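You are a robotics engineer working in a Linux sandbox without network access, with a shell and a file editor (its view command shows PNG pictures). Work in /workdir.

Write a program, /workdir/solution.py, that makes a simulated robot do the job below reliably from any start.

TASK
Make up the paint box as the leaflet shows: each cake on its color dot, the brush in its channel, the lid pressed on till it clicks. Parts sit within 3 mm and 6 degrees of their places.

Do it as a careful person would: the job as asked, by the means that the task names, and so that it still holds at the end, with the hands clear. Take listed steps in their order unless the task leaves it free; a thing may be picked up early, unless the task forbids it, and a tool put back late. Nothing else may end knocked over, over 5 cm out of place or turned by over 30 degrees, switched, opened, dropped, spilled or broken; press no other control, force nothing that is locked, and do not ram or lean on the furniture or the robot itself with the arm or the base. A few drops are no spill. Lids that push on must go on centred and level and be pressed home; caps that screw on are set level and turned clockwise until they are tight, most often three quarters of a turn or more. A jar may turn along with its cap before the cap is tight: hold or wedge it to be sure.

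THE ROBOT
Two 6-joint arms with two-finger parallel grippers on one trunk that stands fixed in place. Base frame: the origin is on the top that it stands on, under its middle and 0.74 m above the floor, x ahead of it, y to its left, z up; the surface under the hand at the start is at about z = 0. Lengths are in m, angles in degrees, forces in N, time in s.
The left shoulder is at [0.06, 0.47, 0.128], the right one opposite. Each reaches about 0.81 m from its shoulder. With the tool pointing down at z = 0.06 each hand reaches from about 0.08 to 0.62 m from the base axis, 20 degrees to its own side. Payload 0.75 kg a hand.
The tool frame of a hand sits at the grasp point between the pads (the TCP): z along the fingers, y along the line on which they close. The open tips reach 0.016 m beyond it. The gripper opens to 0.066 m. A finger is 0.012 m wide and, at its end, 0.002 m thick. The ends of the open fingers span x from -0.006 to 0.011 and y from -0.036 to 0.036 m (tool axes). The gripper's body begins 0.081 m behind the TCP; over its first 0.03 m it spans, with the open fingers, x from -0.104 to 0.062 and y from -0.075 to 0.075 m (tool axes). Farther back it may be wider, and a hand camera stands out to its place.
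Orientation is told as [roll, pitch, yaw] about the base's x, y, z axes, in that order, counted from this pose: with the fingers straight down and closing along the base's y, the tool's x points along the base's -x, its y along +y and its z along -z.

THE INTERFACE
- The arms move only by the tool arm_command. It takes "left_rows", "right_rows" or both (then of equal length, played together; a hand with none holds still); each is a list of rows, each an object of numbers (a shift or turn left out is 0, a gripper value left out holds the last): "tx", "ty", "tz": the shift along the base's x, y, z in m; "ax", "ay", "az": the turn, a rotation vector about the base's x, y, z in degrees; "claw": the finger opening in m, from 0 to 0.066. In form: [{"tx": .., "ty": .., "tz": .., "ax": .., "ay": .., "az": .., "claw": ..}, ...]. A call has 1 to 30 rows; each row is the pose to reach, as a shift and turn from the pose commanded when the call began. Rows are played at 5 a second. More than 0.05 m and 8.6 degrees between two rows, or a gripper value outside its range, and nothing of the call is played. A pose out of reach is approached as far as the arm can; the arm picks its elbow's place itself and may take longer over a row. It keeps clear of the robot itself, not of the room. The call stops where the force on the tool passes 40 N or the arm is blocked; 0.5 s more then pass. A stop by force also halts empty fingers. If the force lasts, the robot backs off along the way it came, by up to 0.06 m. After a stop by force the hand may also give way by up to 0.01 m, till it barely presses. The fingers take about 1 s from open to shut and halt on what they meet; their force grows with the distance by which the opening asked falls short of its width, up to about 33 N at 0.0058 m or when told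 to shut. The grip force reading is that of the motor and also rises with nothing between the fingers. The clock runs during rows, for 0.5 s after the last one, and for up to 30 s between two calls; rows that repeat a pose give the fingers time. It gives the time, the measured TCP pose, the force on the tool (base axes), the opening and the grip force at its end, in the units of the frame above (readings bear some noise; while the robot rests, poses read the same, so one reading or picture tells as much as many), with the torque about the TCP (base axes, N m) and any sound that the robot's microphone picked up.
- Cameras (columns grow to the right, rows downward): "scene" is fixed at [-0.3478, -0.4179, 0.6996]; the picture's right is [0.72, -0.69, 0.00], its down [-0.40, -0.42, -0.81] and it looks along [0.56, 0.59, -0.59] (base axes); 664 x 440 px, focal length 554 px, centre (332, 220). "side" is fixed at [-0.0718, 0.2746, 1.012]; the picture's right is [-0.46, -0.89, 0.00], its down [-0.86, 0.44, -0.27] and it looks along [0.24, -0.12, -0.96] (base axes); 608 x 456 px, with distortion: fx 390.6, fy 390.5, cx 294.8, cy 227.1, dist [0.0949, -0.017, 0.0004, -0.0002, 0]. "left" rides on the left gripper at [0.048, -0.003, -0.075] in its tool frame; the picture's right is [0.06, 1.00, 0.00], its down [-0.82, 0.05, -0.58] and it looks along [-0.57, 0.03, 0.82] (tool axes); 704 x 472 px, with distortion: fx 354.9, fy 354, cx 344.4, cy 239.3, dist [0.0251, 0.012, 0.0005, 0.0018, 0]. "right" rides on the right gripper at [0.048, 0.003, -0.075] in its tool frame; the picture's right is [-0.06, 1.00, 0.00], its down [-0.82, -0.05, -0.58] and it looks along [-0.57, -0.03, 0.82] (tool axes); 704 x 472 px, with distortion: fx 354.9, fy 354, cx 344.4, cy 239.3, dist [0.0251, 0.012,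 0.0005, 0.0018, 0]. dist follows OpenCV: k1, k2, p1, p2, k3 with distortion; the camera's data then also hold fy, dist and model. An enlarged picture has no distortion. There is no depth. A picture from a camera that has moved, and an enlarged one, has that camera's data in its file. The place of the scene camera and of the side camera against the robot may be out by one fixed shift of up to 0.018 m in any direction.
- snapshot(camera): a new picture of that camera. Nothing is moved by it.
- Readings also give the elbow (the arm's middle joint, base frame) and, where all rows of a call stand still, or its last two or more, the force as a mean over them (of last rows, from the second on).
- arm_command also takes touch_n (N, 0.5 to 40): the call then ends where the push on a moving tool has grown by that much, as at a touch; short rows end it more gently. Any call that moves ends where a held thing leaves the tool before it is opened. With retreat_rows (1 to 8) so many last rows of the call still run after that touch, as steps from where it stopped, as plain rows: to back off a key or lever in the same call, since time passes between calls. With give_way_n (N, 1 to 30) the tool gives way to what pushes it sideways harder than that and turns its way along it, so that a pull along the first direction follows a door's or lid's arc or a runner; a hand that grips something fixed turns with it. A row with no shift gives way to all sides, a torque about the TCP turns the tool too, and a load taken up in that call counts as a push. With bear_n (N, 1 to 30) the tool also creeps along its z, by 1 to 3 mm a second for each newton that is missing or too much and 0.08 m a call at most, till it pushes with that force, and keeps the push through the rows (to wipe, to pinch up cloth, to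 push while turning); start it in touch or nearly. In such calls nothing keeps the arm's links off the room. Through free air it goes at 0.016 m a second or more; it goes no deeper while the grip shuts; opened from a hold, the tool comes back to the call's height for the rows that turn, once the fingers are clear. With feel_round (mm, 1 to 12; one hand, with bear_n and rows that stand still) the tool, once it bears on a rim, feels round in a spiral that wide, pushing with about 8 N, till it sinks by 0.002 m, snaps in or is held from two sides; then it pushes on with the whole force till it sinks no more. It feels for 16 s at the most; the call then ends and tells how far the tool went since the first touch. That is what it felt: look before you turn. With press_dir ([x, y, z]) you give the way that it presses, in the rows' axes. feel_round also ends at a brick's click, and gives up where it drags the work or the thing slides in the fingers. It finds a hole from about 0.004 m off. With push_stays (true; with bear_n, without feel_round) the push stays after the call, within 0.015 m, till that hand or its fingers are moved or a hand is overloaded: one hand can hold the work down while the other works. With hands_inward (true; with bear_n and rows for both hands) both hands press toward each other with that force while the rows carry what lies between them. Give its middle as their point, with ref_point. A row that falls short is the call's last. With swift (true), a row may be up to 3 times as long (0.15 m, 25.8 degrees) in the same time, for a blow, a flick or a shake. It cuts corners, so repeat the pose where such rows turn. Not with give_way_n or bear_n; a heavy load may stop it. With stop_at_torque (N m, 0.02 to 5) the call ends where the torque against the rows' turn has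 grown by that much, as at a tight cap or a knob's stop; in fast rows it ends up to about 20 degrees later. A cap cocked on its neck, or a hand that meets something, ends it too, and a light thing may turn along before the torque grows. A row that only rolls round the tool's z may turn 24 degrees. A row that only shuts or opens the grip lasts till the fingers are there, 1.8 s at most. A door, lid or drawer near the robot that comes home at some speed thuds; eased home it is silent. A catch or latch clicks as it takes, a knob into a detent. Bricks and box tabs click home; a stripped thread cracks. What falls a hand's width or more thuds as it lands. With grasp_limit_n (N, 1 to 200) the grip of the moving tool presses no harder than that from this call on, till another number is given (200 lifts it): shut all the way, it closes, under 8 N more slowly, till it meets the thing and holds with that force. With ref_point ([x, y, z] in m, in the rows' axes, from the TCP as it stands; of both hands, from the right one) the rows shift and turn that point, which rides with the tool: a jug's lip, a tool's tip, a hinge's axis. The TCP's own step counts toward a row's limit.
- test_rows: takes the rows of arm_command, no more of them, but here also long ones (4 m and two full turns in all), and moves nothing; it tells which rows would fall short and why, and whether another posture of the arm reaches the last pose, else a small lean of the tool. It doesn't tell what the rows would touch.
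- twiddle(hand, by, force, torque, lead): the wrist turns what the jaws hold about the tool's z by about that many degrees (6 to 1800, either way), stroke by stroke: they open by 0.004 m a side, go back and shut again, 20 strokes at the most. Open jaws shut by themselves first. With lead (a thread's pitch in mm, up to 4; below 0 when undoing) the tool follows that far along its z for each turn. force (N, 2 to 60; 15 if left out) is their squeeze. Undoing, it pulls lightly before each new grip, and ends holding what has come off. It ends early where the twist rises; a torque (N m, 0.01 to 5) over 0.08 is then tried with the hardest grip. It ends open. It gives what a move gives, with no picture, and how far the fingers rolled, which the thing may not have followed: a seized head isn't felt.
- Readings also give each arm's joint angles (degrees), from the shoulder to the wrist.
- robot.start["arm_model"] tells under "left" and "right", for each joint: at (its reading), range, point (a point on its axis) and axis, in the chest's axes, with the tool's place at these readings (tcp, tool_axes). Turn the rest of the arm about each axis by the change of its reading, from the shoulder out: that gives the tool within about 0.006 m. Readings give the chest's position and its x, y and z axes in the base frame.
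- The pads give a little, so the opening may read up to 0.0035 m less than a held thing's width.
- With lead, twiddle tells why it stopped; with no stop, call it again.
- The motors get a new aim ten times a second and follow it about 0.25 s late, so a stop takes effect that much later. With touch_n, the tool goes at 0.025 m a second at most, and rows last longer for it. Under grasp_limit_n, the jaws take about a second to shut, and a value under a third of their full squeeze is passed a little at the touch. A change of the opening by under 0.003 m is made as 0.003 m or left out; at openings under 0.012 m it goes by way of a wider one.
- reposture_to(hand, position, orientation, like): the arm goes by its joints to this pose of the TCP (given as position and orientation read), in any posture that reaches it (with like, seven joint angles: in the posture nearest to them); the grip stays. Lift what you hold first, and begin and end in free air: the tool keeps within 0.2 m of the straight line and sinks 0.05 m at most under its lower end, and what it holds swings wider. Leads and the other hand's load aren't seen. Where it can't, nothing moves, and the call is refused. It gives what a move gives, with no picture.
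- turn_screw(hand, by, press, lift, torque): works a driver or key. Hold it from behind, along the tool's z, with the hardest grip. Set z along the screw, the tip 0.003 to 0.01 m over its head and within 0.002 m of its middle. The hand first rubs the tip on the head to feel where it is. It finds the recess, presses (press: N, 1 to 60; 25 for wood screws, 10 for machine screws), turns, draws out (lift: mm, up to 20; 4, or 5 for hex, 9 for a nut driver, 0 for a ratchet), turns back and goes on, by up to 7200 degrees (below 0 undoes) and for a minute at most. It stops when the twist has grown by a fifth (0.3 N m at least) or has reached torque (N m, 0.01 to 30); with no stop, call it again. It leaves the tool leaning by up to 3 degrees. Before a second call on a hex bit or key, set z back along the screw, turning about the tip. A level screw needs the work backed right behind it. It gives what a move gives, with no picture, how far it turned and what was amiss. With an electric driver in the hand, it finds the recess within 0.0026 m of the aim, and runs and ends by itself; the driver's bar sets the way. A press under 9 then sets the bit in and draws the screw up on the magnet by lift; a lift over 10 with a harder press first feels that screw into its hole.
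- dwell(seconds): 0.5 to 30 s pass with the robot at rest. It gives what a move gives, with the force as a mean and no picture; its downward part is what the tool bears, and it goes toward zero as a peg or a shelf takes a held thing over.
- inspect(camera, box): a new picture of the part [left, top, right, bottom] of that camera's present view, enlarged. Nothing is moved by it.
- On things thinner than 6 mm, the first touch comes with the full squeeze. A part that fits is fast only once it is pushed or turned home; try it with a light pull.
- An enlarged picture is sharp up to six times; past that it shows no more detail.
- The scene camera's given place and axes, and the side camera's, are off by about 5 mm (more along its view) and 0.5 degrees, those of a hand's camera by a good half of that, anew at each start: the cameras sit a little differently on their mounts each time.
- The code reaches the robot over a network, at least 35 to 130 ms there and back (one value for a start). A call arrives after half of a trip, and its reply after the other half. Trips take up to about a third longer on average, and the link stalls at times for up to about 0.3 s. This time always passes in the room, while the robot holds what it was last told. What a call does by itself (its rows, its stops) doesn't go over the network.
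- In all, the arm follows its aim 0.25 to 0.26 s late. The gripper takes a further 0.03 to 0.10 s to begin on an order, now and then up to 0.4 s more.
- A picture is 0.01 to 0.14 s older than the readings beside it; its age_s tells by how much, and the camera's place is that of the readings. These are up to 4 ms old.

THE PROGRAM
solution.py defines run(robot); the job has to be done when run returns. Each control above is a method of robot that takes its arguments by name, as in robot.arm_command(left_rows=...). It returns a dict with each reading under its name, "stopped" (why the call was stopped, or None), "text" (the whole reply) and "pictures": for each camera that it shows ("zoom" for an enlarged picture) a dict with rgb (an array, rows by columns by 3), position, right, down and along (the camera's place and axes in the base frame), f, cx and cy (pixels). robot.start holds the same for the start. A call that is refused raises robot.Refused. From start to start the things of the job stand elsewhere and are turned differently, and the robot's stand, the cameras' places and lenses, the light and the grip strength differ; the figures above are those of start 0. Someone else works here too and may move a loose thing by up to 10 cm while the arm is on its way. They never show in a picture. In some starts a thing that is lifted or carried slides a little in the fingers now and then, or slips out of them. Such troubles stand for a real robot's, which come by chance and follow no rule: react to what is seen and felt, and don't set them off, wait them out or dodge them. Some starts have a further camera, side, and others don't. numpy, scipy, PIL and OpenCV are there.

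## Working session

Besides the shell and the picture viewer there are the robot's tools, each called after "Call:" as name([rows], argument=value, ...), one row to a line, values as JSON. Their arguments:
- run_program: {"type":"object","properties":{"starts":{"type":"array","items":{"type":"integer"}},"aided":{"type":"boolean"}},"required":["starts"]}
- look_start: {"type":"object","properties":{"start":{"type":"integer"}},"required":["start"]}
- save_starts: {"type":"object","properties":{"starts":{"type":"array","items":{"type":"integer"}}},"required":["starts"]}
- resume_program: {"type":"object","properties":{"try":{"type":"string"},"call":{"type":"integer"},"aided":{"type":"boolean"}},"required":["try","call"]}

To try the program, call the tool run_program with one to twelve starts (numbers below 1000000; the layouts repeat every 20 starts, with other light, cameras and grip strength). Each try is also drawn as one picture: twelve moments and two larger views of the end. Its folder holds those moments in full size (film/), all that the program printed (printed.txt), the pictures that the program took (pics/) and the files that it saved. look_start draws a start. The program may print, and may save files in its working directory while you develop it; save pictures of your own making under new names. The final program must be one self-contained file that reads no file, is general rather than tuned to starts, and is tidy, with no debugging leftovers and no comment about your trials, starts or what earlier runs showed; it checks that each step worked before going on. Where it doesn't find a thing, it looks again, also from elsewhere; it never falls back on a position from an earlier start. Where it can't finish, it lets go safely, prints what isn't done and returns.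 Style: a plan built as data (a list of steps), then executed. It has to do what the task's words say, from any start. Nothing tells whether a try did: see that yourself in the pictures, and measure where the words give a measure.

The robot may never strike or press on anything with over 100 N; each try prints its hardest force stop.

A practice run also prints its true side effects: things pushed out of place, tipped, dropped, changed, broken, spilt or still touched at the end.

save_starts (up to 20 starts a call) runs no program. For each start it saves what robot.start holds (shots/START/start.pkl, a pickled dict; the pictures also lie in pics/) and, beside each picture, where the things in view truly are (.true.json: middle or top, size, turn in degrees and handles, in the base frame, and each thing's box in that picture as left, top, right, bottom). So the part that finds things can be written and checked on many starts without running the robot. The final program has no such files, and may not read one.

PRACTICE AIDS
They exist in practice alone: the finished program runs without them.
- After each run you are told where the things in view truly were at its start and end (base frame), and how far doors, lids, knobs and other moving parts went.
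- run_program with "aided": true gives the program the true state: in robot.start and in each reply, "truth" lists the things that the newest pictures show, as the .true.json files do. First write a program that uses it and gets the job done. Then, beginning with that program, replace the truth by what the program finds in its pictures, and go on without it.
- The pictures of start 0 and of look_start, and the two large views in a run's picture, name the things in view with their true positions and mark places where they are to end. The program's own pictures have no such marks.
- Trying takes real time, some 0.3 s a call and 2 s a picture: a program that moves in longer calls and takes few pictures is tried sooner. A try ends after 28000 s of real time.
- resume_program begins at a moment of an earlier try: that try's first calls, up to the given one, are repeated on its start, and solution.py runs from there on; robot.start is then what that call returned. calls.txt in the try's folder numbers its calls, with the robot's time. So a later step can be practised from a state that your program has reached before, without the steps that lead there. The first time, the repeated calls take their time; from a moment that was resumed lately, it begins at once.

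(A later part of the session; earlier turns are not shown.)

```bash
cd /workdir && cat src/d_case.py src/e_cakes.py
```

```text
# ------------------------------------------------------------------ the case

COLOURS = ["white", "yellow", "orange", "red", "pink", "purple", "blue", "teal", "green", "brown", "black"]
TINTS = {                                   # hue from and to, saturation from and to
    "yellow": (41, 64, 0.6, 1.0),
    "orange": (14, 36, 0.7, 1.0),
    "red": (-14, 11, 0.7, 1.0),
    "pink": (312, 355, 0.15, 0.7),
    "purple": (252, 295, 0.45, 1.0),
    "blue": (212, 248, 0.5, 1.0),
    "teal": (158, 195, 0.45, 1.0),
    "green": (92, 145, 0.45, 1.0),
    "brown": (10, 27, 0.5, 0.9),
    "white": (0, 360, 0.0, 0.15),
    "black": (0, 360, 0.0, 0.5),
}
BOARD = 9.0                                 # height of the board's top
# The case's frame lies under its middle, with x across it toward the wells and y toward white.
CASE_HALF = np.array([29.0, 136.5])
WALL_HALF = np.array([25.6, 133.3])
FLANGE, FLOOR, RIM = 2.5, 3.0, 8.0
WELLS, WELL_HALF = 7.1, np.array([16.2, 10.6])
CHANNEL, CHANNEL_HALF = -17.4, np.array([5.9, 93.2])
DOT_RADIUS = 6.4
DOTS = np.array([[9.9, 120.0 - 24 * k, 3.5] for k in range(11)])
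CAKE_HALF = np.array([15.5, 10.0, 6.5])


def well(colour):
    """Pose of a seated cake in the case's frame."""
    return frame((WELLS, DOTS[COLOURS.index(colour), 1], FLOOR + CAKE_HALF[2]))


def tinted(hsv, colour):
    first, last, least, most = TINTS[colour]
    return ((hsv[..., 0] - first) % 360 <= last - first) & (hsv[..., 1] >= least) & (hsv[..., 1] <= most)


def find_dots(view):
    """The row of dots in a view, as {well number: pixel}; the camera's pose may be well out."""
    spots = []
    for colour in COLOURS[1:9]:
        mask = tinted(view.hsv, colour) & (view.hsv[..., 1] * view.hsv[..., 2] > (0.35 if colour in COLOURS[:3] else 0.12))
        _, _, stats, middles = cv2.connectedComponentsWithStats(mask.astype(np.uint8))
        for (_, _, width, height, area), pixel in zip(stats[1:], middles[1:]):
            if area < max(20, 0.55 * width * height):
                continue
            place, right, below = view.on_plane(pixel + [[0, 0], [1, 0], [0, 1]], BOARD + FLOOR)
            size = area * norm(np.cross(right - place, below - place)) / (math.pi * DOT_RADIUS ** 2)
            if 0.55 < size < 1.6:
                spots.append((COLOURS.index(colour), pixel, place))
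    best = {}
    for (a, _, first), (b, _, second) in itertools.combinations(spots, 2):
        if a != b and 20 < norm(second - first) / abs(b - a) < 28:
            row = {k: pixel for k, pixel, place in spots
                   if norm(first + (second - first) * (k - a) / (b - a) - place) < 3}
            best = max(best, row, key=len)
    return best if len(best) >= 3 else {}


def case_from_dots(view, dots):
    numbers = np.array(list(dots))
    places = view.on_plane(np.array(list(dots.values())), BOARD + FLOOR)
    rotation = turn(Z * (heading(places[numbers.argmin()] - places[numbers.argmax()]) - 90))
    return frame(np.r_[(places.mean(0) - rotation @ DOTS[numbers].mean(0))[:2], BOARD], rotation)


def rim_edges(middle, half, counts):
    """The four edges round a hollow in the case; it is darker inside."""
    return [Edges.line(middle + out * half[1 - axis] - way * (half[axis] - 1.5),
                       middle + out * half[1 - axis] + way * (half[axis] - 1.5), -out, DARKER, counts[axis])
            for axis, way, across in ((0, X, Y), (1, Y, X)) for out in (across, -across)]


def case_edges(view, case, filled=(), others=(), rims=True):
    """The edges that a view shows of the case and the cakes in it; `others` are boxes in the way."""
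    eye = carry(inv(case), view.eye[:3, 3])
    rows = []
    for axis, side in itertools.product((0, 1), (-1, 1)):
        out, way = np.eye(3)[axis] * side, np.eye(3)[1 - axis]
        corners = [(CASE_HALF, 0.0), (CASE_HALF, FLANGE), (WALL_HALF, RIM)]
        half, height = max(corners, key=lambda c: (c[0][axis] - eye @ out) / (eye[2] - c[1]))
        middle, span = out * half[axis] + Z * height, way * (half[1 - axis] - 3)
        rows.append(Edges.line(middle - span, middle + span, out, TO_WOOD, (50, 12)[axis]))
    spokes = np.array([turn(Z * a)[0] for a in range(0, 360, 15)])
    for colour, dot in zip(COLOURS, DOTS):
        if colour not in filled:
            middle = np.array([WELLS, dot[1], RIM])
            ring = dot + spokes * DOT_RADIUS
            at_rim = ring + (eye - ring) * (RIM - dot[2]) / (eye[2] - dot[2])
            in_sight = (np.abs(at_rim - middle)[:, :2] < WELL_HALF - 1).all(1)
            rows.append(np.c_[ring, np.cross(Z, spokes), spokes, np.zeros_like(ring)][in_sight])
            rows += rim_edges(middle, WELL_HALF, (8, 5)) if rims else []
    rows += rim_edges(np.array([CHANNEL, 0, RIM]), CHANNEL_HALF, (6, 30)) if rims else []
    edges = Edges(rows)
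    points = carry(case, edges.points)
    covered = [hidden(points, view.eye[:3, 3], case @ cake, CAKE_HALF + 1.2) for cake in dict(filled).values()]
    tops = [Edges.line(*carry(cake, [(-x, y, CAKE_HALF[2] - 0.3), (x, y, CAKE_HALF[2] - 0.3)]), Y * np.sign(y), ANY, 4)
            for cake in dict(filled).values() for x, y in ((12, -9.7), (12, 9.7))]
    edges = Edges([edges.rows[~np.any([*covered, np.zeros(len(points))], 0)], *tops])
    points = carry(case, edges.points)
    keep = view.shows(points, 4 + view.f / 120)
    for pose, half in others:
        keep &= ~hidden(points, view.eye[:3, 3], pose, half + 1.2)
    return edges.only(keep)


def fit_case(view, guess, filled, others=()):
    """The case's pose near a guess, and the share of its edges that agree."""
    best = (guess, 0.0)
    for x, y in sorted(itertools.product((0, -4, 4, -9, 9), repeat=2), key=norm):
        if best[1] > (0.88 if abs(x) + abs(y) < 5 else 0.72):
            break
        fit = track([view], lambda v, p: case_edges(v, p, filled, others), moved(guess, (x, y, 0)),
                    [2, 2, 0.3, 0.1, 0.1, 0.8], (3, 2, 1, 0.6))
        best = best_fit([best, fit])
    case, share = best
    height = np.clip(case[2, 3], BOARD - 1, BOARD + 1)
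    return frame((case[0, 3], case[1, 3], height), turn(Z * heading(case[:3, 0]))), share


def spot_case(view, filled):
    """The case's pose anywhere in a view, by its row of colours: dots, or cakes where they are in."""
    marks = [(tinted(view.hsv, colour) & (view.fingers == 0),
              dot + (CAKE_HALF * SIGNS * 0.6 - X * 3 if colour in filled else SIGNS * 2))
             for colour, dot in zip(COLOURS[1:9], DOTS[1:9])]
    guess, _ = locate(view, BOARD + FLOOR + 2 * CAKE_HALF[2] * len(filled) / len(COLOURS), marks, range(-45, 46, 3))
    guess[2, 3] = BOARD
    guess, _ = track([view], lambda v, p: case_edges(v, p, filled, rims=False), guess, [4, 4, 0.1, 0.01, 0.01, 3], (8, 5))
    return fit_case(view, guess, filled)


def fit_arm(arm, views, case):
    """Calibrate an arm on pictures of the case.  Returns the case's pose as this arm finds it."""
    sightings = [(view, dots) for view, dots in ((view, find_dots(view)) for view in views) if dots]
    spread = np.r_[OFFSET_SPREAD, 10, 10, 3]
    x = np.r_[arm.offsets, 0, 0, 0]

    def placed(x):
        return case @ frame((x[-3], x[-2], 0), turn(Z * x[-1]))

    def eye(view, x):
        return arm.tip_at(view.joints, x[:-3]) @ arm.mount

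    def dot_misfit(x):
        return np.concatenate([(view.project(carry(placed(x), DOTS[list(dots)]), eye(view, x))
                                - list(dots.values())).ravel() for view, dots in sightings])

    def edge_misfit(x):
        return np.concatenate([found.misfit(placed(x), eye(found.view, x)) for found in hits]) / 3

    for scale in (50, 8, 2):
        x = solve(dot_misfit, x, spread, scale, rounds=2)
    for reach in (6, 4, 3):
        for view in views:
            view.eye = eye(view, x)
        hits = [view.seek(case_edges(view, placed(x), rims=False), placed(x), reach) for view in views]
        x = solve(edge_misfit, x, spread, reach / 10, rounds=2)
    arm.offsets = x[:-3]
    return placed(x), 3 * np.median(np.abs(edge_misfit(x)))


def fit_fingers(arm, views):
    """Find where the hand camera sits against the fingertips.  Returns the share of edges that fit."""
    def finger_edges(view, _):
        rows = []
        for side in (-1, 1):
            near, outer, far, far_up, outer_up = (FINGER[:5] + Y * view.opening / 2) * (1, side, 1)
            rows += [Edges.line(near - X, far + X, -Y * side, BRIGHTER, 10),
                     Edges.line(*along(far, far_up, 20)[[0, 5]], -Y * side, BRIGHTER, 10),
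                     Edges.line(*along(outer, outer_up, 20)[[0, 5]], X, BRIGHTER, 10)]
        return Edges(rows)

    for view in views:
        view.eye = arm.mount
    tip, share = track(views, finger_edges, np.eye(4), [4, 4, 4, 0.05, 0.05, 0.05], (6, 5, 3, 1.5, 0.8), 20)
    if share > 0.5:
        arm.mount = inv(tip) @ arm.mount
    for view in views:
        view.eye = view.tip @ arm.mount
        view.fingers = view.finger_mask()
    return share


def hand_pose(position, yaw=0.0, lean=(0, 0, 0)):
    """A tip pose with the fingers down, turned by `yaw` and then leant."""
    return frame(position, turn(lean) @ turn(Z * yaw) @ DOWN)


def viewing(point, distance, yaw=0.0, lean=(0, 0, 0)):
    """A tip pose from which the camera sees a point just short of the fingertips."""
    pose = hand_pose(point, yaw, lean)
    return pose @ frame((-44.5 + 0.27 * (distance + 91), 0, -distance))


# ------------------------------------------------------------------ finding cakes

# A cake's frame has x along its length, y across it and z through its thickness.
BEVEL = 1.0
GROUND = toned(np.array([205.0, 190.0, 160.0]))
COMPASS = np.array([turn(Z * a)[0, :2] for a in range(0, 360, 12)])
ATTITUDES = np.array([turn(Z * yaw) @ turn(Y * pitch) @ turn(X * roll)
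                      for yaw in range(0, 360, 9) for pitch in (0, 14, 28, 42, 90)
                      for roll in range(-75, 91, 15) if yaw < 180 or pitch % 90])


class Blob:
    """A patch of a picture that has a cake's colour, size and shape."""

    def __init__(self, view, contour, colour):
        self.view, self.hull = view, cv2.convexHull(contour)[:, 0].astype(float)
        hull = self.hull
        self.place = view.on_plane(hull.mean(0), BOARD + 4)[0]
        self.extent = (hull @ COMPASS.T).max(0) + 0.5
        self.weight = min(view.scale(self.place) / 4, 1)
        self.doubt = 0.1 if colour == "white" else 0.6   # the price of leaving out shaded faces
        self.sharpness = np.percentile(view.sharpness[contour[:, 0, 1], contour[:, 0, 0]], (5, 20)).mean()


def likeness(view, colour):
    """A picture in which this colour is high, and the levels at which to cut it."""
    hue, saturation, value = np.moveaxis(view.hsv, 2, 0)
    if colour == "white":
        return view.rgb[..., 2] * (saturation < 0.22), np.arange(110, 254, 4)
    if colour == "black":
        return (1 - value) * (saturation * value < 0.075), np.arange(0.6, 0.92, 0.02)
    first, last = np.add(TINTS[colour][:2], (-4, 9 if colour == "pink" else 2))
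    lowest = {"pink": 0.1, "yellow": 0.45, "orange": 0.5}.get(colour, 0.35)
    return saturation * ((hue - first) % 360 < last - first), np.arange(lowest, min(lowest + 0.4, 0.85), 0.03)


def find_blobs(view, colour):
    """The patches that could be this cake, wholly in view, those with the sharpest outline first."""
    picture, levels = likeness(view, colour)
    blocked = cv2.dilate(view.fingers, np.ones((5, 5), np.uint8))
    blocked[[0, -1]], blocked[:, [0, -1]] = 1, 1
    size = int(view.scale(view.on_plane(view.size / 2, BOARD)[0]) * {"black": 2.5, "red": 4.5}.get(colour, 1)) * 2 + 3
    brush = cv2.getStructuringElement(cv2.MORPH_ELLIPSE, (size, size))
    found = []
    for level in levels:
        mask = (picture > level).astype(np.uint8)
        mask &= cv2.dilate(cv2.morphologyEx(mask, cv2.MORPH_OPEN, brush), np.ones((size // 5 * 2 + 1,) * 2))
        for contour in cv2.findContours(mask, cv2.RETR_LIST, cv2.CHAIN_APPROX_NONE)[0]:
            area = -cv2.contourArea(contour, True)
            if area < 120 or blocked[contour[:, 0, 1], contour[:, 0, 0]].any():
                continue
            blob = Blob(view, contour, colour)
            ray = unit(blob.place - view.eye[:3, 3])
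            flat = (view.on_plane(blob.hull, blob.place[2]) - view.eye[:3, 3])
            flat *= norm(blob.place - view.eye[:3, 3]) / (flat @ ray)[:, None]
            flat = (flat @ np.linalg.svd(ray[None])[2][1:].T).astype(np.float32)
            width, length = sorted(cv2.minAreaRect(flat)[1])
            if area > 0.88 * cv2.contourArea(blob.hull.astype(np.float32)) and 10 < width < 33 and 19 < length < 43 \
                    and 230 < cv2.contourArea(flat) < 930:
                found.append(blob)
    best = []
    for blob in sorted(found, key=lambda b: -b.sharpness):
        if all(norm(blob.place - other.place) > 12 for other in best):
            best.append(blob)
    return [blob for blob in best if shade_fits(blob, colour)]


def shade_fits(blob, colour):
    """Whether a patch has this tint and, as tells orange from brown, the brightness against the ground."""
    middle = blob.hull.mean(0)
    inside = blob.view.sample(np.vstack([middle + (blob.hull - middle) * k for k in (0.2, 0.5, 0.7)]))
    around = blob.view.sample(middle + (blob.hull - middle) * 1.7)
    ratio = np.percentile(inside.max(1), 75) / np.percentile(around.max(1), 70)
    low, high = {"orange": (0.88, 9), "brown": (0.15, 0.88), "white": (0.97, 9), "black": (0, 0.45)}.get(colour, (0, 9))
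    tint = cv2.cvtColor(np.median(inside, 0)[None, None] / 255, cv2.COLOR_RGB2HSV)[0, 0]
    return low < ratio < high and tinted(tint, colour)


def blob_by_edges(view, pose, colour):
    """The patch of a cake whose pose is nearly known, by its edges alone: shade can spoil its colour."""
    tint = tint_at(view, pose)
    pose, share = track([view], lambda v, p: cake_edges(v, p, colour, tint), pose, [2, 2, 1, 1, 1, 3], (2, 1.5, 0.8, 0.5), 4)
    contours = cv2.findContours(view.shape(carry(pose, SIGNS * (CAKE_HALF - 0.3))), cv2.RETR_LIST, cv2.CHAIN_APPROX_NONE)[0]
    return [Blob(view, contour, colour) for contour in contours if share > 0.7]


def cake_edges(view, pose, colour, tint, others=()):
    """The edges of a cake that a view shows; `tint` is its colour in that view, if it lies on bare ground."""
    eye, outline = carry(inv(pose), view.eye[:3, 3]), ANY
    if tint is not None:
        to_ground = GROUND - toned(tint)
        outline = {"white": DARKER, "black": BRIGHTER}.get(colour, unit(to_ground - to_ground.mean()))
    rows = []
    for axis in range(3):
        way, first, second = np.roll(np.eye(3), -axis, 0)
        for a, b in itertools.product((first, -first), (second, -second)):
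            middle, span = (a + b) * (CAKE_HALF - BEVEL), way * (CAKE_HALF - 2)
            sight = unit(eye - middle)
            facing = sorted([a @ sight, b @ sight])
            count = int(CAKE_HALF[axis] * math.sqrt(1 - (way @ sight) ** 2))
            if facing[0] < 0 < facing[1]:
                out = np.cross(way, sight)
                out = unit(out * np.sign(out @ (a + b)))
                shaded = colour == "white" and (a if a @ sight > 0 else b) @ pose[2, :3] < 0.5
                contrast = ANY if shaded else outline
            elif facing[0] > 0.08:
                out, contrast = unit(a + b + (b - a) * 0.4 * ((a - b) @ pose[2, :3])), ANY
            else:
                continue
            middle = middle + out * BEVEL
            if count:
                rows.append(Edges.line(middle - span, middle + span, out, contrast, count))
    edges = Edges(rows, ratios=True)
    points = carry(pose, edges.points)
    keep = view.shows(points, 3 + view.f / 250)
    for other, half in others:
        keep &= ~hidden(points, view.eye[:3, 3], other, half)
    return edges.only(keep)


def cake_top_edges(view, pose, colour, others):
    edges = cake_edges(view, pose, colour, None, others)
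    return edges.only(edges.points[:, 2] > 0)


def tint_at(view, pose):
    return np.median(view.sample(view.project(carry(pose, SIGNS * (5, 3, 1)))), 0)


def depth_below(pose):
    """How far a cake reaches under its middle."""
    return np.abs(pose[..., 2, :3]) @ (CAKE_HALF - BEVEL) + BEVEL


def tilt_of(pose):
    return math.degrees(math.acos(min(abs(pose[2, 2]), 1.0)))


def outline_misfit(blob, places, attitudes):
    """How far a patch reaches beyond cakes so posed, in mm, toward each point of the compass."""
    view, corners = blob.view, SIGNS * (CAKE_HALF - BEVEL)
    points = places[:, None] + corners @ np.swapaxes(attitudes, 1, 2)
    beyond = (blob.extent - view.project(points) @ COMPASS.T) / view.scale(blob.place) - BEVEL
    up = attitudes[:, 2] * (np.abs(attitudes[:, 2]) == np.abs(attitudes[:, 2]).max(1, keepdims=True))
    whole, top = beyond.min(1), np.where((up @ corners.T > 0)[..., None], beyond, np.inf).min(1)
    return np.where((whole < 0) & (np.abs(top) + blob.doubt < -whole), top - blob.doubt, whole)


def cake_guesses(blobs, floors):
    """Resting poses that roughly give these outlines: the best level ones and the best tilted ones."""
    blob = blobs[-1]
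    level = np.abs(ATTITUDES[:, 2]).max(1) > 0.999
    groups = [(floor, ATTITUDES[level] if floor == floors[-1] else ATTITUDES) for floor in floors]
    attitudes = np.vstack([group for _, group in groups])
    heights = np.concatenate([floor + depth_below(group) for floor, group in groups])
    pixels = np.tile(blob.hull.mean(0), (len(attitudes), 1))
    for _ in range(3):
        places = blob.view.on_plane(pixels, heights[:, None])
        pixels += outline_misfit(blob, places, attitudes) @ COMPASS * 2 / len(COMPASS) * blob.view.scale(blob.place)
    costs = sum(np.log1p(np.abs(outline_misfit(each, places, attitudes)) / 0.7).mean(1) * each.weight
                for each in blobs)
    guesses = {True: [], False: []}
    for k in np.argsort(costs)[:400]:
        is_level = bool(np.abs(attitudes[k, 2]).max() > 0.999)
        pose = frame(places[k], attitudes[k])
        if len(guesses[is_level]) < (3 if is_level else 5) and not any(alike(pose, g, 4, 17) for g in guesses[is_level]):
            guesses[is_level].append(pose)
    return guesses


def alike(pose, other, shift, spin):
    """Whether two poses of a cake are the same to within a shift and a turn."""
    return norm(pose[:3, 3] - other[:3, 3]) < shift and \
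        np.abs(np.diag(pose[:3, :3].T @ other[:3, :3])).min() > math.cos(math.radians(spin))


def fit_cake(blobs, colour, floors=(0.0, BOARD)):
    """The resting pose of a cake seen in some patches, and how well the pictures agree (0 to 1)."""
    views = [blob.view for blob in blobs]
    tints = {blob.view: tint_at(blob.view, frame(blob.place)) for blob in blobs}

    def edges(view, pose):
        return cake_edges(view, pose, colour, tints[view])

    fits = []
    for level, guesses in cake_guesses(blobs, floors).items():
        for guess in guesses:
            spin = np.where(np.abs(guess[2, :3]) > 0.9, 6, 0.3) if level else [6, 6, 6]
            pose, share = track(views, edges, guess, np.r_[2, 2, 2, spin], (2.0, 1.5, 0.8, 0.5), 4)
            astray = [np.minimum(np.abs(outline_misfit(blob, pose[None, :3, 3], pose[None, :3, :3])), 1.5).mean()
                      for blob in blobs]
            foot = np.abs(pose[2, 3] - depth_below(pose) - floors[:-1]).min()
            afloat = 0 if level else max(foot - 2, 0) + max(10 - tilt_of(pose), 0) / 2
            fits.append((share - 0.25 * np.average(astray, weights=[blob.weight for blob in blobs])
                         - 0.02 * afloat + 0.06 * level, pose))
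    score, pose = max(fits, key=lambda fit: fit[0])
    return pose, score


def shows_cake(view, colour, filled):
    """Whether a view, told in the case's frame, has a cake's colour and outline at its seat."""
    def top_edges(view, pose):
        return cake_top_edges(view, pose, colour, [(other, CAKE_HALF) for name, other in filled.items() if name != colour])

    pose, share = track([view], top_edges, filled[colour], [1, 1, 0.1, 0.1, 0.1, 1], (2, 1.2, 0.7), 4)
    tint = cv2.cvtColor(tint_at(view, moved(pose, Z * CAKE_HALF[2]))[None, None] / 255, cv2.COLOR_RGB2HSV)[0, 0]
    say("  shows", colour, gap(pose, well(colour)), share, tint, tinted(tint, colour))
    return share > 0.5 and np.abs(gap(pose, well(colour))[:2]).max() < 3 and tinted(tint, colour)


def held_cake(view, colour, expected):
    """A cake's pose in the tip frame.  Between the pads it mostly slides and rolls, but it can also stick askew."""
    tint = tint_at(view, view.tip @ expected)
    across = np.abs(expected[1, :3]) > 0.9

    def fit(x, z, roll, skew=0):
        guess = view.tip @ moved(expected, (x, 0, z), (skew, roll, 0))
        pose, share = track([view], lambda v, p: cake_edges(v, p, colour, tint), guess,
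                            np.r_[np.where(across, 0.3, 0.6), [2 if skew else 0.1] * 3], (2.0, 1.2, 0.7, 0.4), 4)
        grip = inv(view.tip) @ pose
        return grip, share - 0.01 * norm(gap(grip, expected) / (1, 1, 1, 2, 2, 2))

    best = fit(0, 0, 0)
    if best[1] < 0.75:
        best = best_fit([best, *(fit(0, 0, 0, skew) for skew in (-14, -6, 6, 14))])
    if best[1] < 0.75:
        best = best_fit([best, *itertools.starmap(fit, itertools.product((-6, -3, 0, 3, 6), (0, 4), range(-30, 31, 10)))])
    return best
```

```bash
cd /workdir && cat src/ee_long.py src/f_room.py src/g_bench.py
```

```text
# ------------------------------------------------------------------ the brush and the lid

# The brush's frame lies in its middle, with y toward the end of the handle.
HANDLE = np.array([[-53.0, 4.5], [48.0, 4.5], [88.0, 2.4], [91.0, 1.0]])        # y and radius
BRUSH_HALF = np.array([4.5, 91.0, 4.5])
FROM_RED = (-0.82, 0.41, 0.41)
# The lid's frame lies in the middle of its top, with the label toward -x and -y.
LID_HALF = np.array([29.0, 136.5, 8.5])
LID_LINES = np.array([26.9, 134.5])
LABEL, LABEL_HALF = np.array([-18.3, -70.0, 0.0]), np.array([6.35, 55.0])
FROM_PURPLE = (-0.3, 0.9, -0.4)


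def brush_edges(view, pose):
    sight = unit(carry(inv(pose), view.eye[:3, 3]) * (1, 0, 1))
    across = np.cross(Y, sight)
    rows = [Edges.line(Y * (first + 2) + out * thick, Y * last + out * thin, out, FROM_RED, int((last - first) / 3))
            for (first, thick), (last, thin) in zip(HANDLE[:2], HANDLE[1:3]) for out in (across, -across)]
    for y, radius, out in ((HANDLE[0, 0], 3.6, -Y), (HANDLE[-1, 0], 0.0, Y)):
        middle = Y * y + sight * radius
        rows.append(Edges.line(middle - across * 1.2, middle + across * 1.2, out, FROM_RED, 8))
    edges = Edges(rows, ratios=True)
    return edges.only(view.shows(carry(pose, edges.points), 4))


def lid_edges(view, pose):
    rows = []
    for middle, half, sign, counts in ((np.zeros(3), LID_LINES + 1, 1, (12, 45)), (np.zeros(3), LID_LINES - 1, -1, (12, 45)),
                                       (LABEL, LABEL_HALF, 1, (8, 16))):
        for (axis, way, across), side in itertools.product(((0, X, Y), (1, Y, X)), (-1, 1)):
            centre, span = middle + across * side * half[1 - axis], way * (half[axis] - 2)
            rows.append(Edges.line(centre - span, centre + span, across * side * sign, FROM_PURPLE, counts[axis]))
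    edges = Edges(rows, ratios=True)
    return edges.only(view.shows(carry(pose, edges.points), 4))


def spot_brush(view):
    """The brush's pose in a view that shows the whole of it, and the share of its edges that agree."""
    fits = [(None, 0.0)]
    for height in (22.0, 13.0, 30.0):
        marks = [(tinted(view.hsv, "red") & (view.hsv[..., 2] > 0.15), along(Y * -72, Y * 72, 72))]
        middle, votes = locate(view, height, marks, range(-88, 92, 4))
        for yaw in (0, 180) if votes > 0.75 else ():
            guess = middle @ frame(rotation=turn(Z * yaw)) @ frame(Y * -HANDLE[[0, -1], 0].mean())
            pose, share = track([view], brush_edges, guess, [4, 4, 4, 0.5, 0.01, 3], (6, 4, 2, 1, 0.6), 6)
            fits.append((pose, share * view.shows(carry(pose, HANDLE[[0, -1], :1] * Y)).all()))
    return best_fit(fits)


def spot_lid(view):
    """The lid's pose in a view that shows most of it, and the share of its edges that agree."""
    red, green, blue = np.moveaxis(toned(view.rgb), 2, 0)
    corners = np.c_[SIGNS[[0, 2, 6, 4], :2] * LID_LINES, np.zeros(4)]
    lines = [along(a, b, int(norm(b - a) / 6) + 8) for a, b in zip(corners, np.roll(corners, 1, 0))]
    label = [along(LABEL + (x, -55, 0), LABEL + (x, 55, 0), 18) for x in (-1, 5)]
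    guess, votes = locate(view, BOARD + 2 * LID_HALF[2],
                          [((np.minimum(red, blue) - green > 6) & (view.fingers == 0), np.vstack(lines + label))])
    if votes < 0.4:
        return None, 0.0
    return track([view], lid_edges, guess, [4, 4, 4, 2, 2, 3], (6, 4, 2, 1, 0.6), 4)


EDGES = {"brush": brush_edges, "lid": lid_edges}


# ------------------------------------------------------------------ keeping clear

BOARD_HALF = np.array([110.0, 300.0, BOARD / 2])


def hand_points(opening):
    """Points on the hand's outside, in the tip frame."""
    fingers = [(x, side * (opening / 2 + y), -up)
               for up in (0, 4, 8, 13, 20, 28, 38, 50, 62, 75) for side in (-1, 1)
               for x in (-5 - 0.33 * up, 0, 5 + 0.2 * up) for y in (0.09 * up, 1.5 + 0.45 * up)]
    body = itertools.product((-107, -50, 0, 59), (-75, 0, 75), (-97, -127))
    camera = itertools.product((30, 62), (-22, 22), (-84,))
    wrist = itertools.product((-45, 45), (-45, 45), (-170, -220))
    return np.array([*fingers, *body, *camera, *wrist], float)


def clearance(tips, opening, boxes, load=None):
    """The least room that the hand has at some poses; its upper parts are given a wider berth."""
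    points = hand_points(opening)
    points = points if load is None else np.vstack([points, load])
    berth = np.tile(0.06 * np.clip(-points[:, 2], 0, 100), len(tips))
    points = np.vstack([carry(tip, points) for tip in tips])
    return min((box_distance(points, *box) - berth).min() for box in boxes)


def backed(pose, distance):
    """A tip pose drawn back along the fingers."""
    return pose @ frame((0, 0, -distance))


def lean_of(tip):
    return angle(-tip[:3, 2], Z)


def gate(arm, pose, height, room):
    """A pose above this one, drawn away from the leaflet, the trunk and the shoulder by up to `room`."""
    place = np.array([np.clip(pose[0, 3], 130 + room, 460 - room), pose[1, 3], height])
    outward = (place - arm.pivots[0]) * (1, 1, 0)
    return frame(place + unit(outward) * (np.clip(norm(outward), 190 + room, 640 - room) - norm(outward)), pose[:3, :3])


def travel(arm, goal, boxes, load=None, **options):
    """Go to a pose by the first of several routes that keeps clear of the room and of the robot."""
    start, routes = arm.tip, []
    wanted = min(9, *(clearance([pose], arm.opening, boxes, load) - 2 for pose in (start, goal)))
    for rise, room in ((0, 0), (25, 0), (40, 70), (70, 100), (110, 120), (160, 130)):
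        gates = [gate(arm, pose, max(start[2, 3], goal[2, 3]) + rise, room) for pose in (start, goal)]
        stops = [pose for pose in gates if rise and arm.posture(pose) is not None] + [goal]
        path = arm.route(stops, 20)
        spare = clearance([arm.tip_at(joints) for joints in path], arm.opening, boxes, load) - wanted
        if spare > -4 and arm.permits(path):
            routes.append((spare, stops))
            if spare >= 0:
                break
    if not routes:
        raise Trouble(f"the {arm.name} hand has no clear way to {goal[:3, 3].round()}")
    arm.go(*max(routes, key=lambda route: route[0])[1], **options)


def best_pose(arm, choices, opening, boxes, depths=(0,), room=3.0, onward=lambda pose: ()):
    """The cheapest of some (cost, tip pose) that the arm can take, and go onward from.

    Lack of room, at the pose and drawn back by the `depths`, counts as a cost too.
    """
    best = (math.inf, None)
    for cost, pose in sorted(choices, key=lambda choice: choice[0]):
        if cost >= best[0]:
            break
        tips = [backed(pose, depth) for depth in depths]
        width = opening(pose) if callable(opening) else opening
        cost += max(room - clearance(tips, width, boxes), 0) ** 2
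        if cost < best[0] and arm.allows(*tips[::-1], *onward(pose)):
            best = cost, pose
    if best[1] is None:
        raise Trouble(f"the {arm.name} hand can't get there")
    return best[1]


def cake_grasps(cake):
    """Ways to take a cake, with their costs.  Best is by its ends, square to its top."""
    for axis, sign in itertools.product(range(3), (-1, 1)):
        closing = cake[:3, axis] * sign
        slope = math.degrees(math.asin(np.clip(closing[2], -1, 1)))
        if abs(slope) > 50:
            continue
        level = unit(closing * (1, 1, 0))
        for skew, roll in itertools.product((0, -8, 8, -16, 16, -24, 24), range(-45, 46, 5)):
            tip = hand_pose(cake[:3, 3], heading(level) - 90, np.cross(level, Z) * (slope + skew))
            tip = tip @ frame(rotation=turn(Y * roll))
            up = cake[:3, np.abs(cake[2, :3] * (np.arange(3) != axis)).argmax()]
            up = up * np.sign(up[2])
            rise = np.abs(up @ cake[:3, :3]) @ CAKE_HALF - 7 + 4 * abs(up @ tip[:3, 0])
            tip[:3, 3] += up * rise
            askew = angle(-tip[:3, 2], cake[:3, 2] * np.sign(cake[2, 2]))
            if axis == 0 and askew < 18:
                cost = (askew / 8) ** 2 / 2
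            elif tilt_of(cake) < 58:
                cost = 4.0 + (askew / 40) ** 2
            else:
                cost = 4.0 + (askew / 40) ** 2 + 30 * (abs(closing @ cake[:3, 2]) > 0.9)
            yield cost + (skew / 9) ** 2 + (lean_of(tip) / 28) ** 2, tip


def layings(spot, grip):
    """Ways to lay a held cake on a spot, with their costs.  Let go at a tilt, it falls flat."""
    for flip, yaw, roll in itertools.product((0, 180), (0, 180), range(-60, 61, 5)):
        flat = spot @ frame(rotation=turn(Z * yaw) @ turn(X * flip)) @ inv(grip)
        tip = moved(flat, spin=flat[:3, 1] * roll)
        cake = tip @ grip
        tip[:3, 3] += spot[:3, 3] + Z * (depth_below(cake) - CAKE_HALF[2]) - cake[:3, 3]
        if lean_of(tip) < 52:
            yield (roll / 22) ** 2 + (lean_of(tip) / 30) ** 2 + 0.1 * tip[0, 0], tip


# ------------------------------------------------------------------ the bench

# Where the case, the brush and the lid are laid out on the board, and the brush's rests.
LAID_OUT = {"case": frame((-25, 0, BOARD / 2)), "brush": frame((-95, 0, 17.0)), "lid": frame((66, 0, 21.5))}
RESTS, REST_HALF = [frame((-95, y, 10.5)) for y in (-45, 45)], np.array([11.0, 5.0, 6.0])
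TO_LID_MIDDLE = frame(-Z * LID_HALF[2])
AREA = np.array([*itertools.product(range(-240, 181, 20), range(-440, 441, 20), [5.0])])    # where cakes may lie


class Bench:
    """The two arms, and what is known of the things before them."""

    def __init__(self, robot):
        self.arms = {name: Arm(robot, name) for name in ("left", "right")}
        self.active = None          # the arm that is at work
        self.held = None            # the name of the part in its fingers, and its pose in the tip frame
        self.case = self.board = None
        self.parts = {}             # brush and lid: their poses
        self.cakes = {}             # the loose cakes' poses, by colour
        self.sightings = {}         # the patches in which they were last seen
        self.misread = []           # colours and places that turned out not to be cakes
        self.filled = {}            # the seated cakes' poses in the case, by colour
        self.shut = False           # whether the lid has clicked
        self.unseen = np.ones(len(AREA))
        self.open_views = {}        # for each arm, a whole picture with the fingers open

    # -- the room

    def part(self, name):
        return self.parts.get(name, self.board @ LAID_OUT[name])

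    def note(self, name, pose):
        (self.cakes if name in COLOURS else self.parts)[name] = pose

    def boxes(self, *without):
        """Everything that the hand has to keep clear of, as poses and half sizes."""
        board = self.board
        boxes = {
            "table": (frame((0, 0, -500)), np.array([2000, 2000, 500.0])),
            "board": (board, BOARD_HALF),
            "leaflet": (board @ frame((130, 0, -BOARD / 2), turn(Y * 26.5)) @ frame((200, 0, 0)),
                        np.array([200, 900, 400.0])),
            "clutter": (board @ frame((0, -640, 0)), np.array([300, 260, 52.0])),
            "case": (self.case, np.r_[WALL_HALF + 1, RIM]),
            "lid": (self.part("lid") @ TO_LID_MIDDLE, LID_HALF),
            "brush": (self.part("brush"), BRUSH_HALF),
            **{number: (board @ rest, REST_HALF) for number, rest in enumerate(RESTS)},
            **{name: (frame(arm.pivots[0] * (1, 1, 0)), np.array([90, 90, 50.0])) for name, arm in self.arms.items()},
            **{colour: (pose, CAKE_HALF) for colour, pose in self.cakes.items()},
            **{colour: (self.case @ pose, CAKE_HALF) for colour, pose in self.filled.items()},
        }
        return [box for name, box in boxes.items() if name not in without]

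    def floors_at(self, place):
        """The heights at which a cake may rest near a place, the highest last."""
        if box_distance(place[None], self.case, np.r_[CASE_HALF, 99])[0] < 15:
            return np.array([0, FLOOR, RIM, FLOOR + 2 * CAKE_HALF[2]]) + BOARD
        if box_distance(place[None], self.part("lid"), LID_HALF + Z * 99)[0] < 15:
            return np.array([0, BOARD, BOARD + 2 * LID_HALF[2]])
        return np.array([0, BOARD])

    def by_nearness(self, place):
        """Both arms, the one nearer to a place first."""
        return sorted(self.arms.values(), key=lambda arm: norm((place - arm.pivots[0])[:2]))

    def park(self, arm):
        goal = hand_pose((230, arm.side * 370, 200))
        if self.board is None:
            arm.go(goal)
        else:
            travel(arm, goal, self.boxes(), claw=WIDE)

    def use(self, arm):
        """Give this arm the bench to itself."""
        if self.active is not arm:
            for other in self.arms.values():
                if other is not arm:
                    self.park(other)
            self.active = arm
        return arm

    def view_from(self, arm, pose, points=None, margin=0.0):
        travel(self.use(arm), pose, self.boxes(), hold=2, claw=WIDE)
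        return arm.look(points, margin)

    def overviews(self, place):
        """Views of a place from above, then of its surroundings, by either arm."""
        for shift in (0 * X, X * 60, X * -60, Y * 90, Y * -90):
            for arm in map(self.use, self.by_nearness(place)):
                poses = (viewing(place + shift, distance, 0, Y * lean + X * -arm.side * roll)
                         for distance in (130, 170) for lean in (0, -10, -20, 15) for roll in (0, 15))
                pose = next((pose for pose in poses if clearance([pose], WIDE, self.boxes()) > 8 and arm.allows(pose)), None)
                if pose is not None:
                    yield self.view_from(arm, pose)

    # -- the case, the brush and the lid

    def calibrate(self, name):
        """Find the case, and fit the arm's kinematics and its camera's seat to pictures of it."""
        arm = self.use(self.arms[name])
        side = arm.side
        for x, y in ((250, 130), (210, 60), (290, 180), (170, 150)):
            arm.go(hand_pose((x, side * y, 190)), hold=2)
            views = [arm.look()]
            if dots := find_dots(views[0]):
                break
        else:
            raise Trouble("the case wasn't found")
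        case = case_from_dots(views[0], dots)
        target = np.array([case[0, 3] + 7, side * np.clip(side * case[1, 3] + 40, 50, 120), 12])
        for distance, yaw, lean, shift in (
                (70, 0, (0, 0, 0), 0), (80, 80, (0, 0, 0), -20), (130, 0, (0, 14, 0), 10),
                (110, -45, (0, -14, 0), 10), (120, -90, (-20, 0, 0), 0), (110, -90, (12, 0, 0), 40),
                (50, -90, (0, 0, 0), 40)):
            goal = viewing(target + Y * side * shift, distance, side * yaw, np.multiply(lean, (side, 1, 1)))
            if arm.posture(goal) is not None:
                arm.go(goal, hold=2)
                views.append(arm.look())
        fingers = fit_fingers(arm, views)
        case, error = fit_arm(arm, views, case)
        say(arm.name, "calibrated", fingers, error)
        if fingers < 0.5 or error > 1.5:
            raise Trouble(f"the {arm.name} arm's pictures of the case don't agree")
        if self.case is None:
            self.case, self.board = case, case @ inv(LAID_OUT["case"])
        arm.base = self.case @ inv(case) @ arm.base
        self.open_views[name] = views[0]

    def follow_case(self, view, others=()):
        """Bring the case's pose up to date from a view; it slides easily."""
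        case, share = fit_case(view, self.case, self.filled, others)
        say("  case", gap(case, self.case), share)
        if share < 0.55:
            raise Trouble("the case isn't where it was")
        self.case = case

    def find_case(self):
        """Look at the whole case from above.  Returns that view."""
        for view in self.overviews(self.case[:3, 3]):
            case, share = fit_case(view, self.case, self.filled)
            if share < 0.8:
                case, share = best_fit([(case, share), spot_case(view, self.filled)])
            say("  find case", gap(case, self.case), share)
            if share > 0.6:
                self.case = case
                return view
        raise Trouble("the case wasn't found")

    def find_part(self, name):
        """Look for the brush or the lid.  Returns the view in which it was found."""
        for view in self.overviews(self.part(name)[:3, 3]):
            pose, share = {"brush": spot_brush, "lid": spot_lid}[name](view)
            say("  find", name, None if pose is None else gap(pose, np.eye(4)), share)
            if share > 0.6:
                self.parts[name] = pose
                return view
        raise Trouble(f"the {name} wasn't found")

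    # -- looking for cakes

    def scan(self, view):
        """Note the loose cakes that a view shows."""
        for colour in set(COLOURS) - set(self.filled):
            fits = []
            for blob in find_blobs(view, colour):
                x, y, _ = carry(inv(self.board), blob.place)
                if -280 < x < 215 and abs(y) < 560 and not any(
                        colour == other and norm(blob.place - place) < 15 for other, place in self.misread):
                    pose, score = fit_cake([blob], colour, self.floors_at(blob.place))
                    on_case = box_distance(blob.place[None], self.case, np.r_[CASE_HALF, 99])[0] < 0
                    blob.merit = score + min(blob.sharpness, 15) / 60 - 0.3 * (on_case and colour == "white") \
                        - max(abs(y) - 380, 0) / 400
                    fits.append((blob.merit, blob, pose))
            if fits:
                merit, blob, pose = max(fits, key=lambda fit: fit[0])
                if merit > (self.sightings[colour].merit if colour in self.sightings else 0.6):
                    self.sightings[colour], self.cakes[colour] = blob, pose

    def sweep(self, arm, interest):
        """Views of an arm's half of the bench, each covering as much of interest as there is left."""
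        cells = carry(self.board, AREA)
        poses = [hand_pose((x, self.board[1, 3] + arm.side * y, 205), arm.side * yaw, Y * lean)
                 for x, y, yaw, lean in itertools.product(range(190, 400, 40), range(60, 420, 70),
                                                          (0, 60, -60, 120, -120), (0, 15))]
        local = np.array([carry(inv(pose), cells) for pose in poses])
        view = self.open_views[arm.name]
        sights = view.shows(carry(view.tip, local.reshape(-1, 3)), 28).reshape(len(poses), -1)
        sights &= norm(local - arm.mount[:3, 3], axis=2) < 400
        interest = interest * (arm.side * AREA[:, 1] > -40)
        for _ in poses:
            gains = sights @ interest
            best = gains.argmax()
            if gains[best] < 1:
                return
            if clearance([poses[best]], WIDE, self.boxes()) > 10 and self.use(arm).allows(poses[best]):
                yield self.view_from(arm, poses[best])
                interest = interest * (1 - 0.9 * sights[best])
                self.unseen *= 1 - 0.9 * sights[best]
            sights[best] = False

    def survey(self, name):
        on_board = np.exp(-(box_distance(AREA, np.eye(4), BOARD_HALF).clip(0) / 50) ** 2)
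        for view in itertools.islice(self.sweep(self.arms[name], on_board), 4):
            self.scan(view)

    def search(self, colour, near=None):
        """Look round till the cake shows: near a place, where no picture has been yet, then anywhere."""
        self.forget(colour)
        arms, rounds = list(self.arms.values()), [(self.unseen, 3), (np.ones(len(AREA)), 7)]
        if near is not None:
            arms = self.by_nearness(near)
            distances = norm((carry(self.board, AREA) - near)[:, :2], axis=1)
            rounds.insert(0, (4 * np.exp(-(distances / 80) ** 2), 3))
        for (interest, count), arm in itertools.product(rounds, arms):
            for view in itertools.islice(self.sweep(arm, interest), count):
                self.scan(view)
                if colour in self.cakes:
                    return
        self.misread.clear()
        raise Trouble(f"the {colour} cake wasn't found")

    def forget(self, colour):
        self.sightings.pop(colour, None)
        self.cakes.pop(colour, None)

    def see_cake(self, arm, colour, earlier, known=False):
        """Fit the cake to a fresh close picture, together with earlier patches that still hold."""
        place = self.cakes[colour][:3, 3]
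        view = arm.look(place, 42)
        blobs = [blob for blob in find_blobs(view, colour) if norm((blob.place - place)[:2]) < 40]
        if not blobs and known:
            blobs = blob_by_edges(view, self.cakes[colour], colour)
        if not blobs:
            return None
        blob = min(blobs, key=lambda blob: norm(blob.place - place))
        floors = self.floors_at(blob.place)
        pose, score = fit_cake([*earlier, blob], colour, floors)
        if earlier and score < 0.65:
            pose, score = best_fit([(pose, score), fit_cake([blob], colour, floors)])
        say("  see", colour, pose[:3, 3], "tilt", tilt_of(pose), "score", score)
        if score < 0.5:
            return None
        self.cakes[colour] = pose
        return blob

    def in_case(self, view):
        """A view with the camera's pose told in the case's frame."""
        view = copy.copy(view)
        view.eye = inv(self.case) @ view.eye
        return view

    def check_seat(self, colour, at_hand=True):
        """Look at a well along the case and across it.  Returns whether its cake lies flat in it."""
        arm, views = self.active, []
        self.filled.pop(colour, None)
        for bearing in (-90 * arm.side, 0):
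            seat = self.case @ well(colour)
            self.cakes[colour] = seat
            if views or not at_hand:
                poses = [((yaw / 30) ** 2 + (lean / 20) ** 2, viewing(seat[:3, 3], 45, bearing + yaw, X * -arm.side * lean))
                         for yaw in (0, 30, -30, 180) for lean in (0, 12, 24)]
                travel(arm, best_pose(arm, poses, WIDE, self.boxes(), room=8), self.boxes(), hold=2, claw=WIDE)
            view = arm.look(seat[:3, 3] - X * 7, 48)
            self.follow_case(view, [(seat, CAKE_HALF + 2)])
            views.append(self.in_case(view))
        others = [(pose, CAKE_HALF) for pose in self.filled.values()]
        fits = []
        for x, y in itertools.product((0, -1, 1), repeat=2):
            guess = well(colour) @ frame((2 * x, 2 * y, 2.5 * bool(x or y)), turn(np.array([14 * y, -9 * x, 0]) / (1 + abs(x * y))))
            fits.append(track(views, lambda v, p: cake_top_edges(v, p, colour, others), guess,
                              [1, 1, 1, 2, 2, 1.5], (2, 1.2, 0.7, 0.5), 4))
        pose, share = best_fit(fits)
        off = gap(pose, well(colour))
        say("  SEATED?", colour, off, share)
        if share < 0.55:
            self.forget(colour)
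            raise Trouble(f"the {colour} cake isn't seen at its well")
        self.cakes[colour] = self.case @ pose
        if np.abs(off[:3]).max() < 1.5 and tilt_of(pose) < 6.5:
            self.forget(colour)
            self.filled[colour] = frame(well(colour)[:3, 3] + off[:3] * (1, 1, 0), turn(Z * off[5]))
        return colour in self.filled
```

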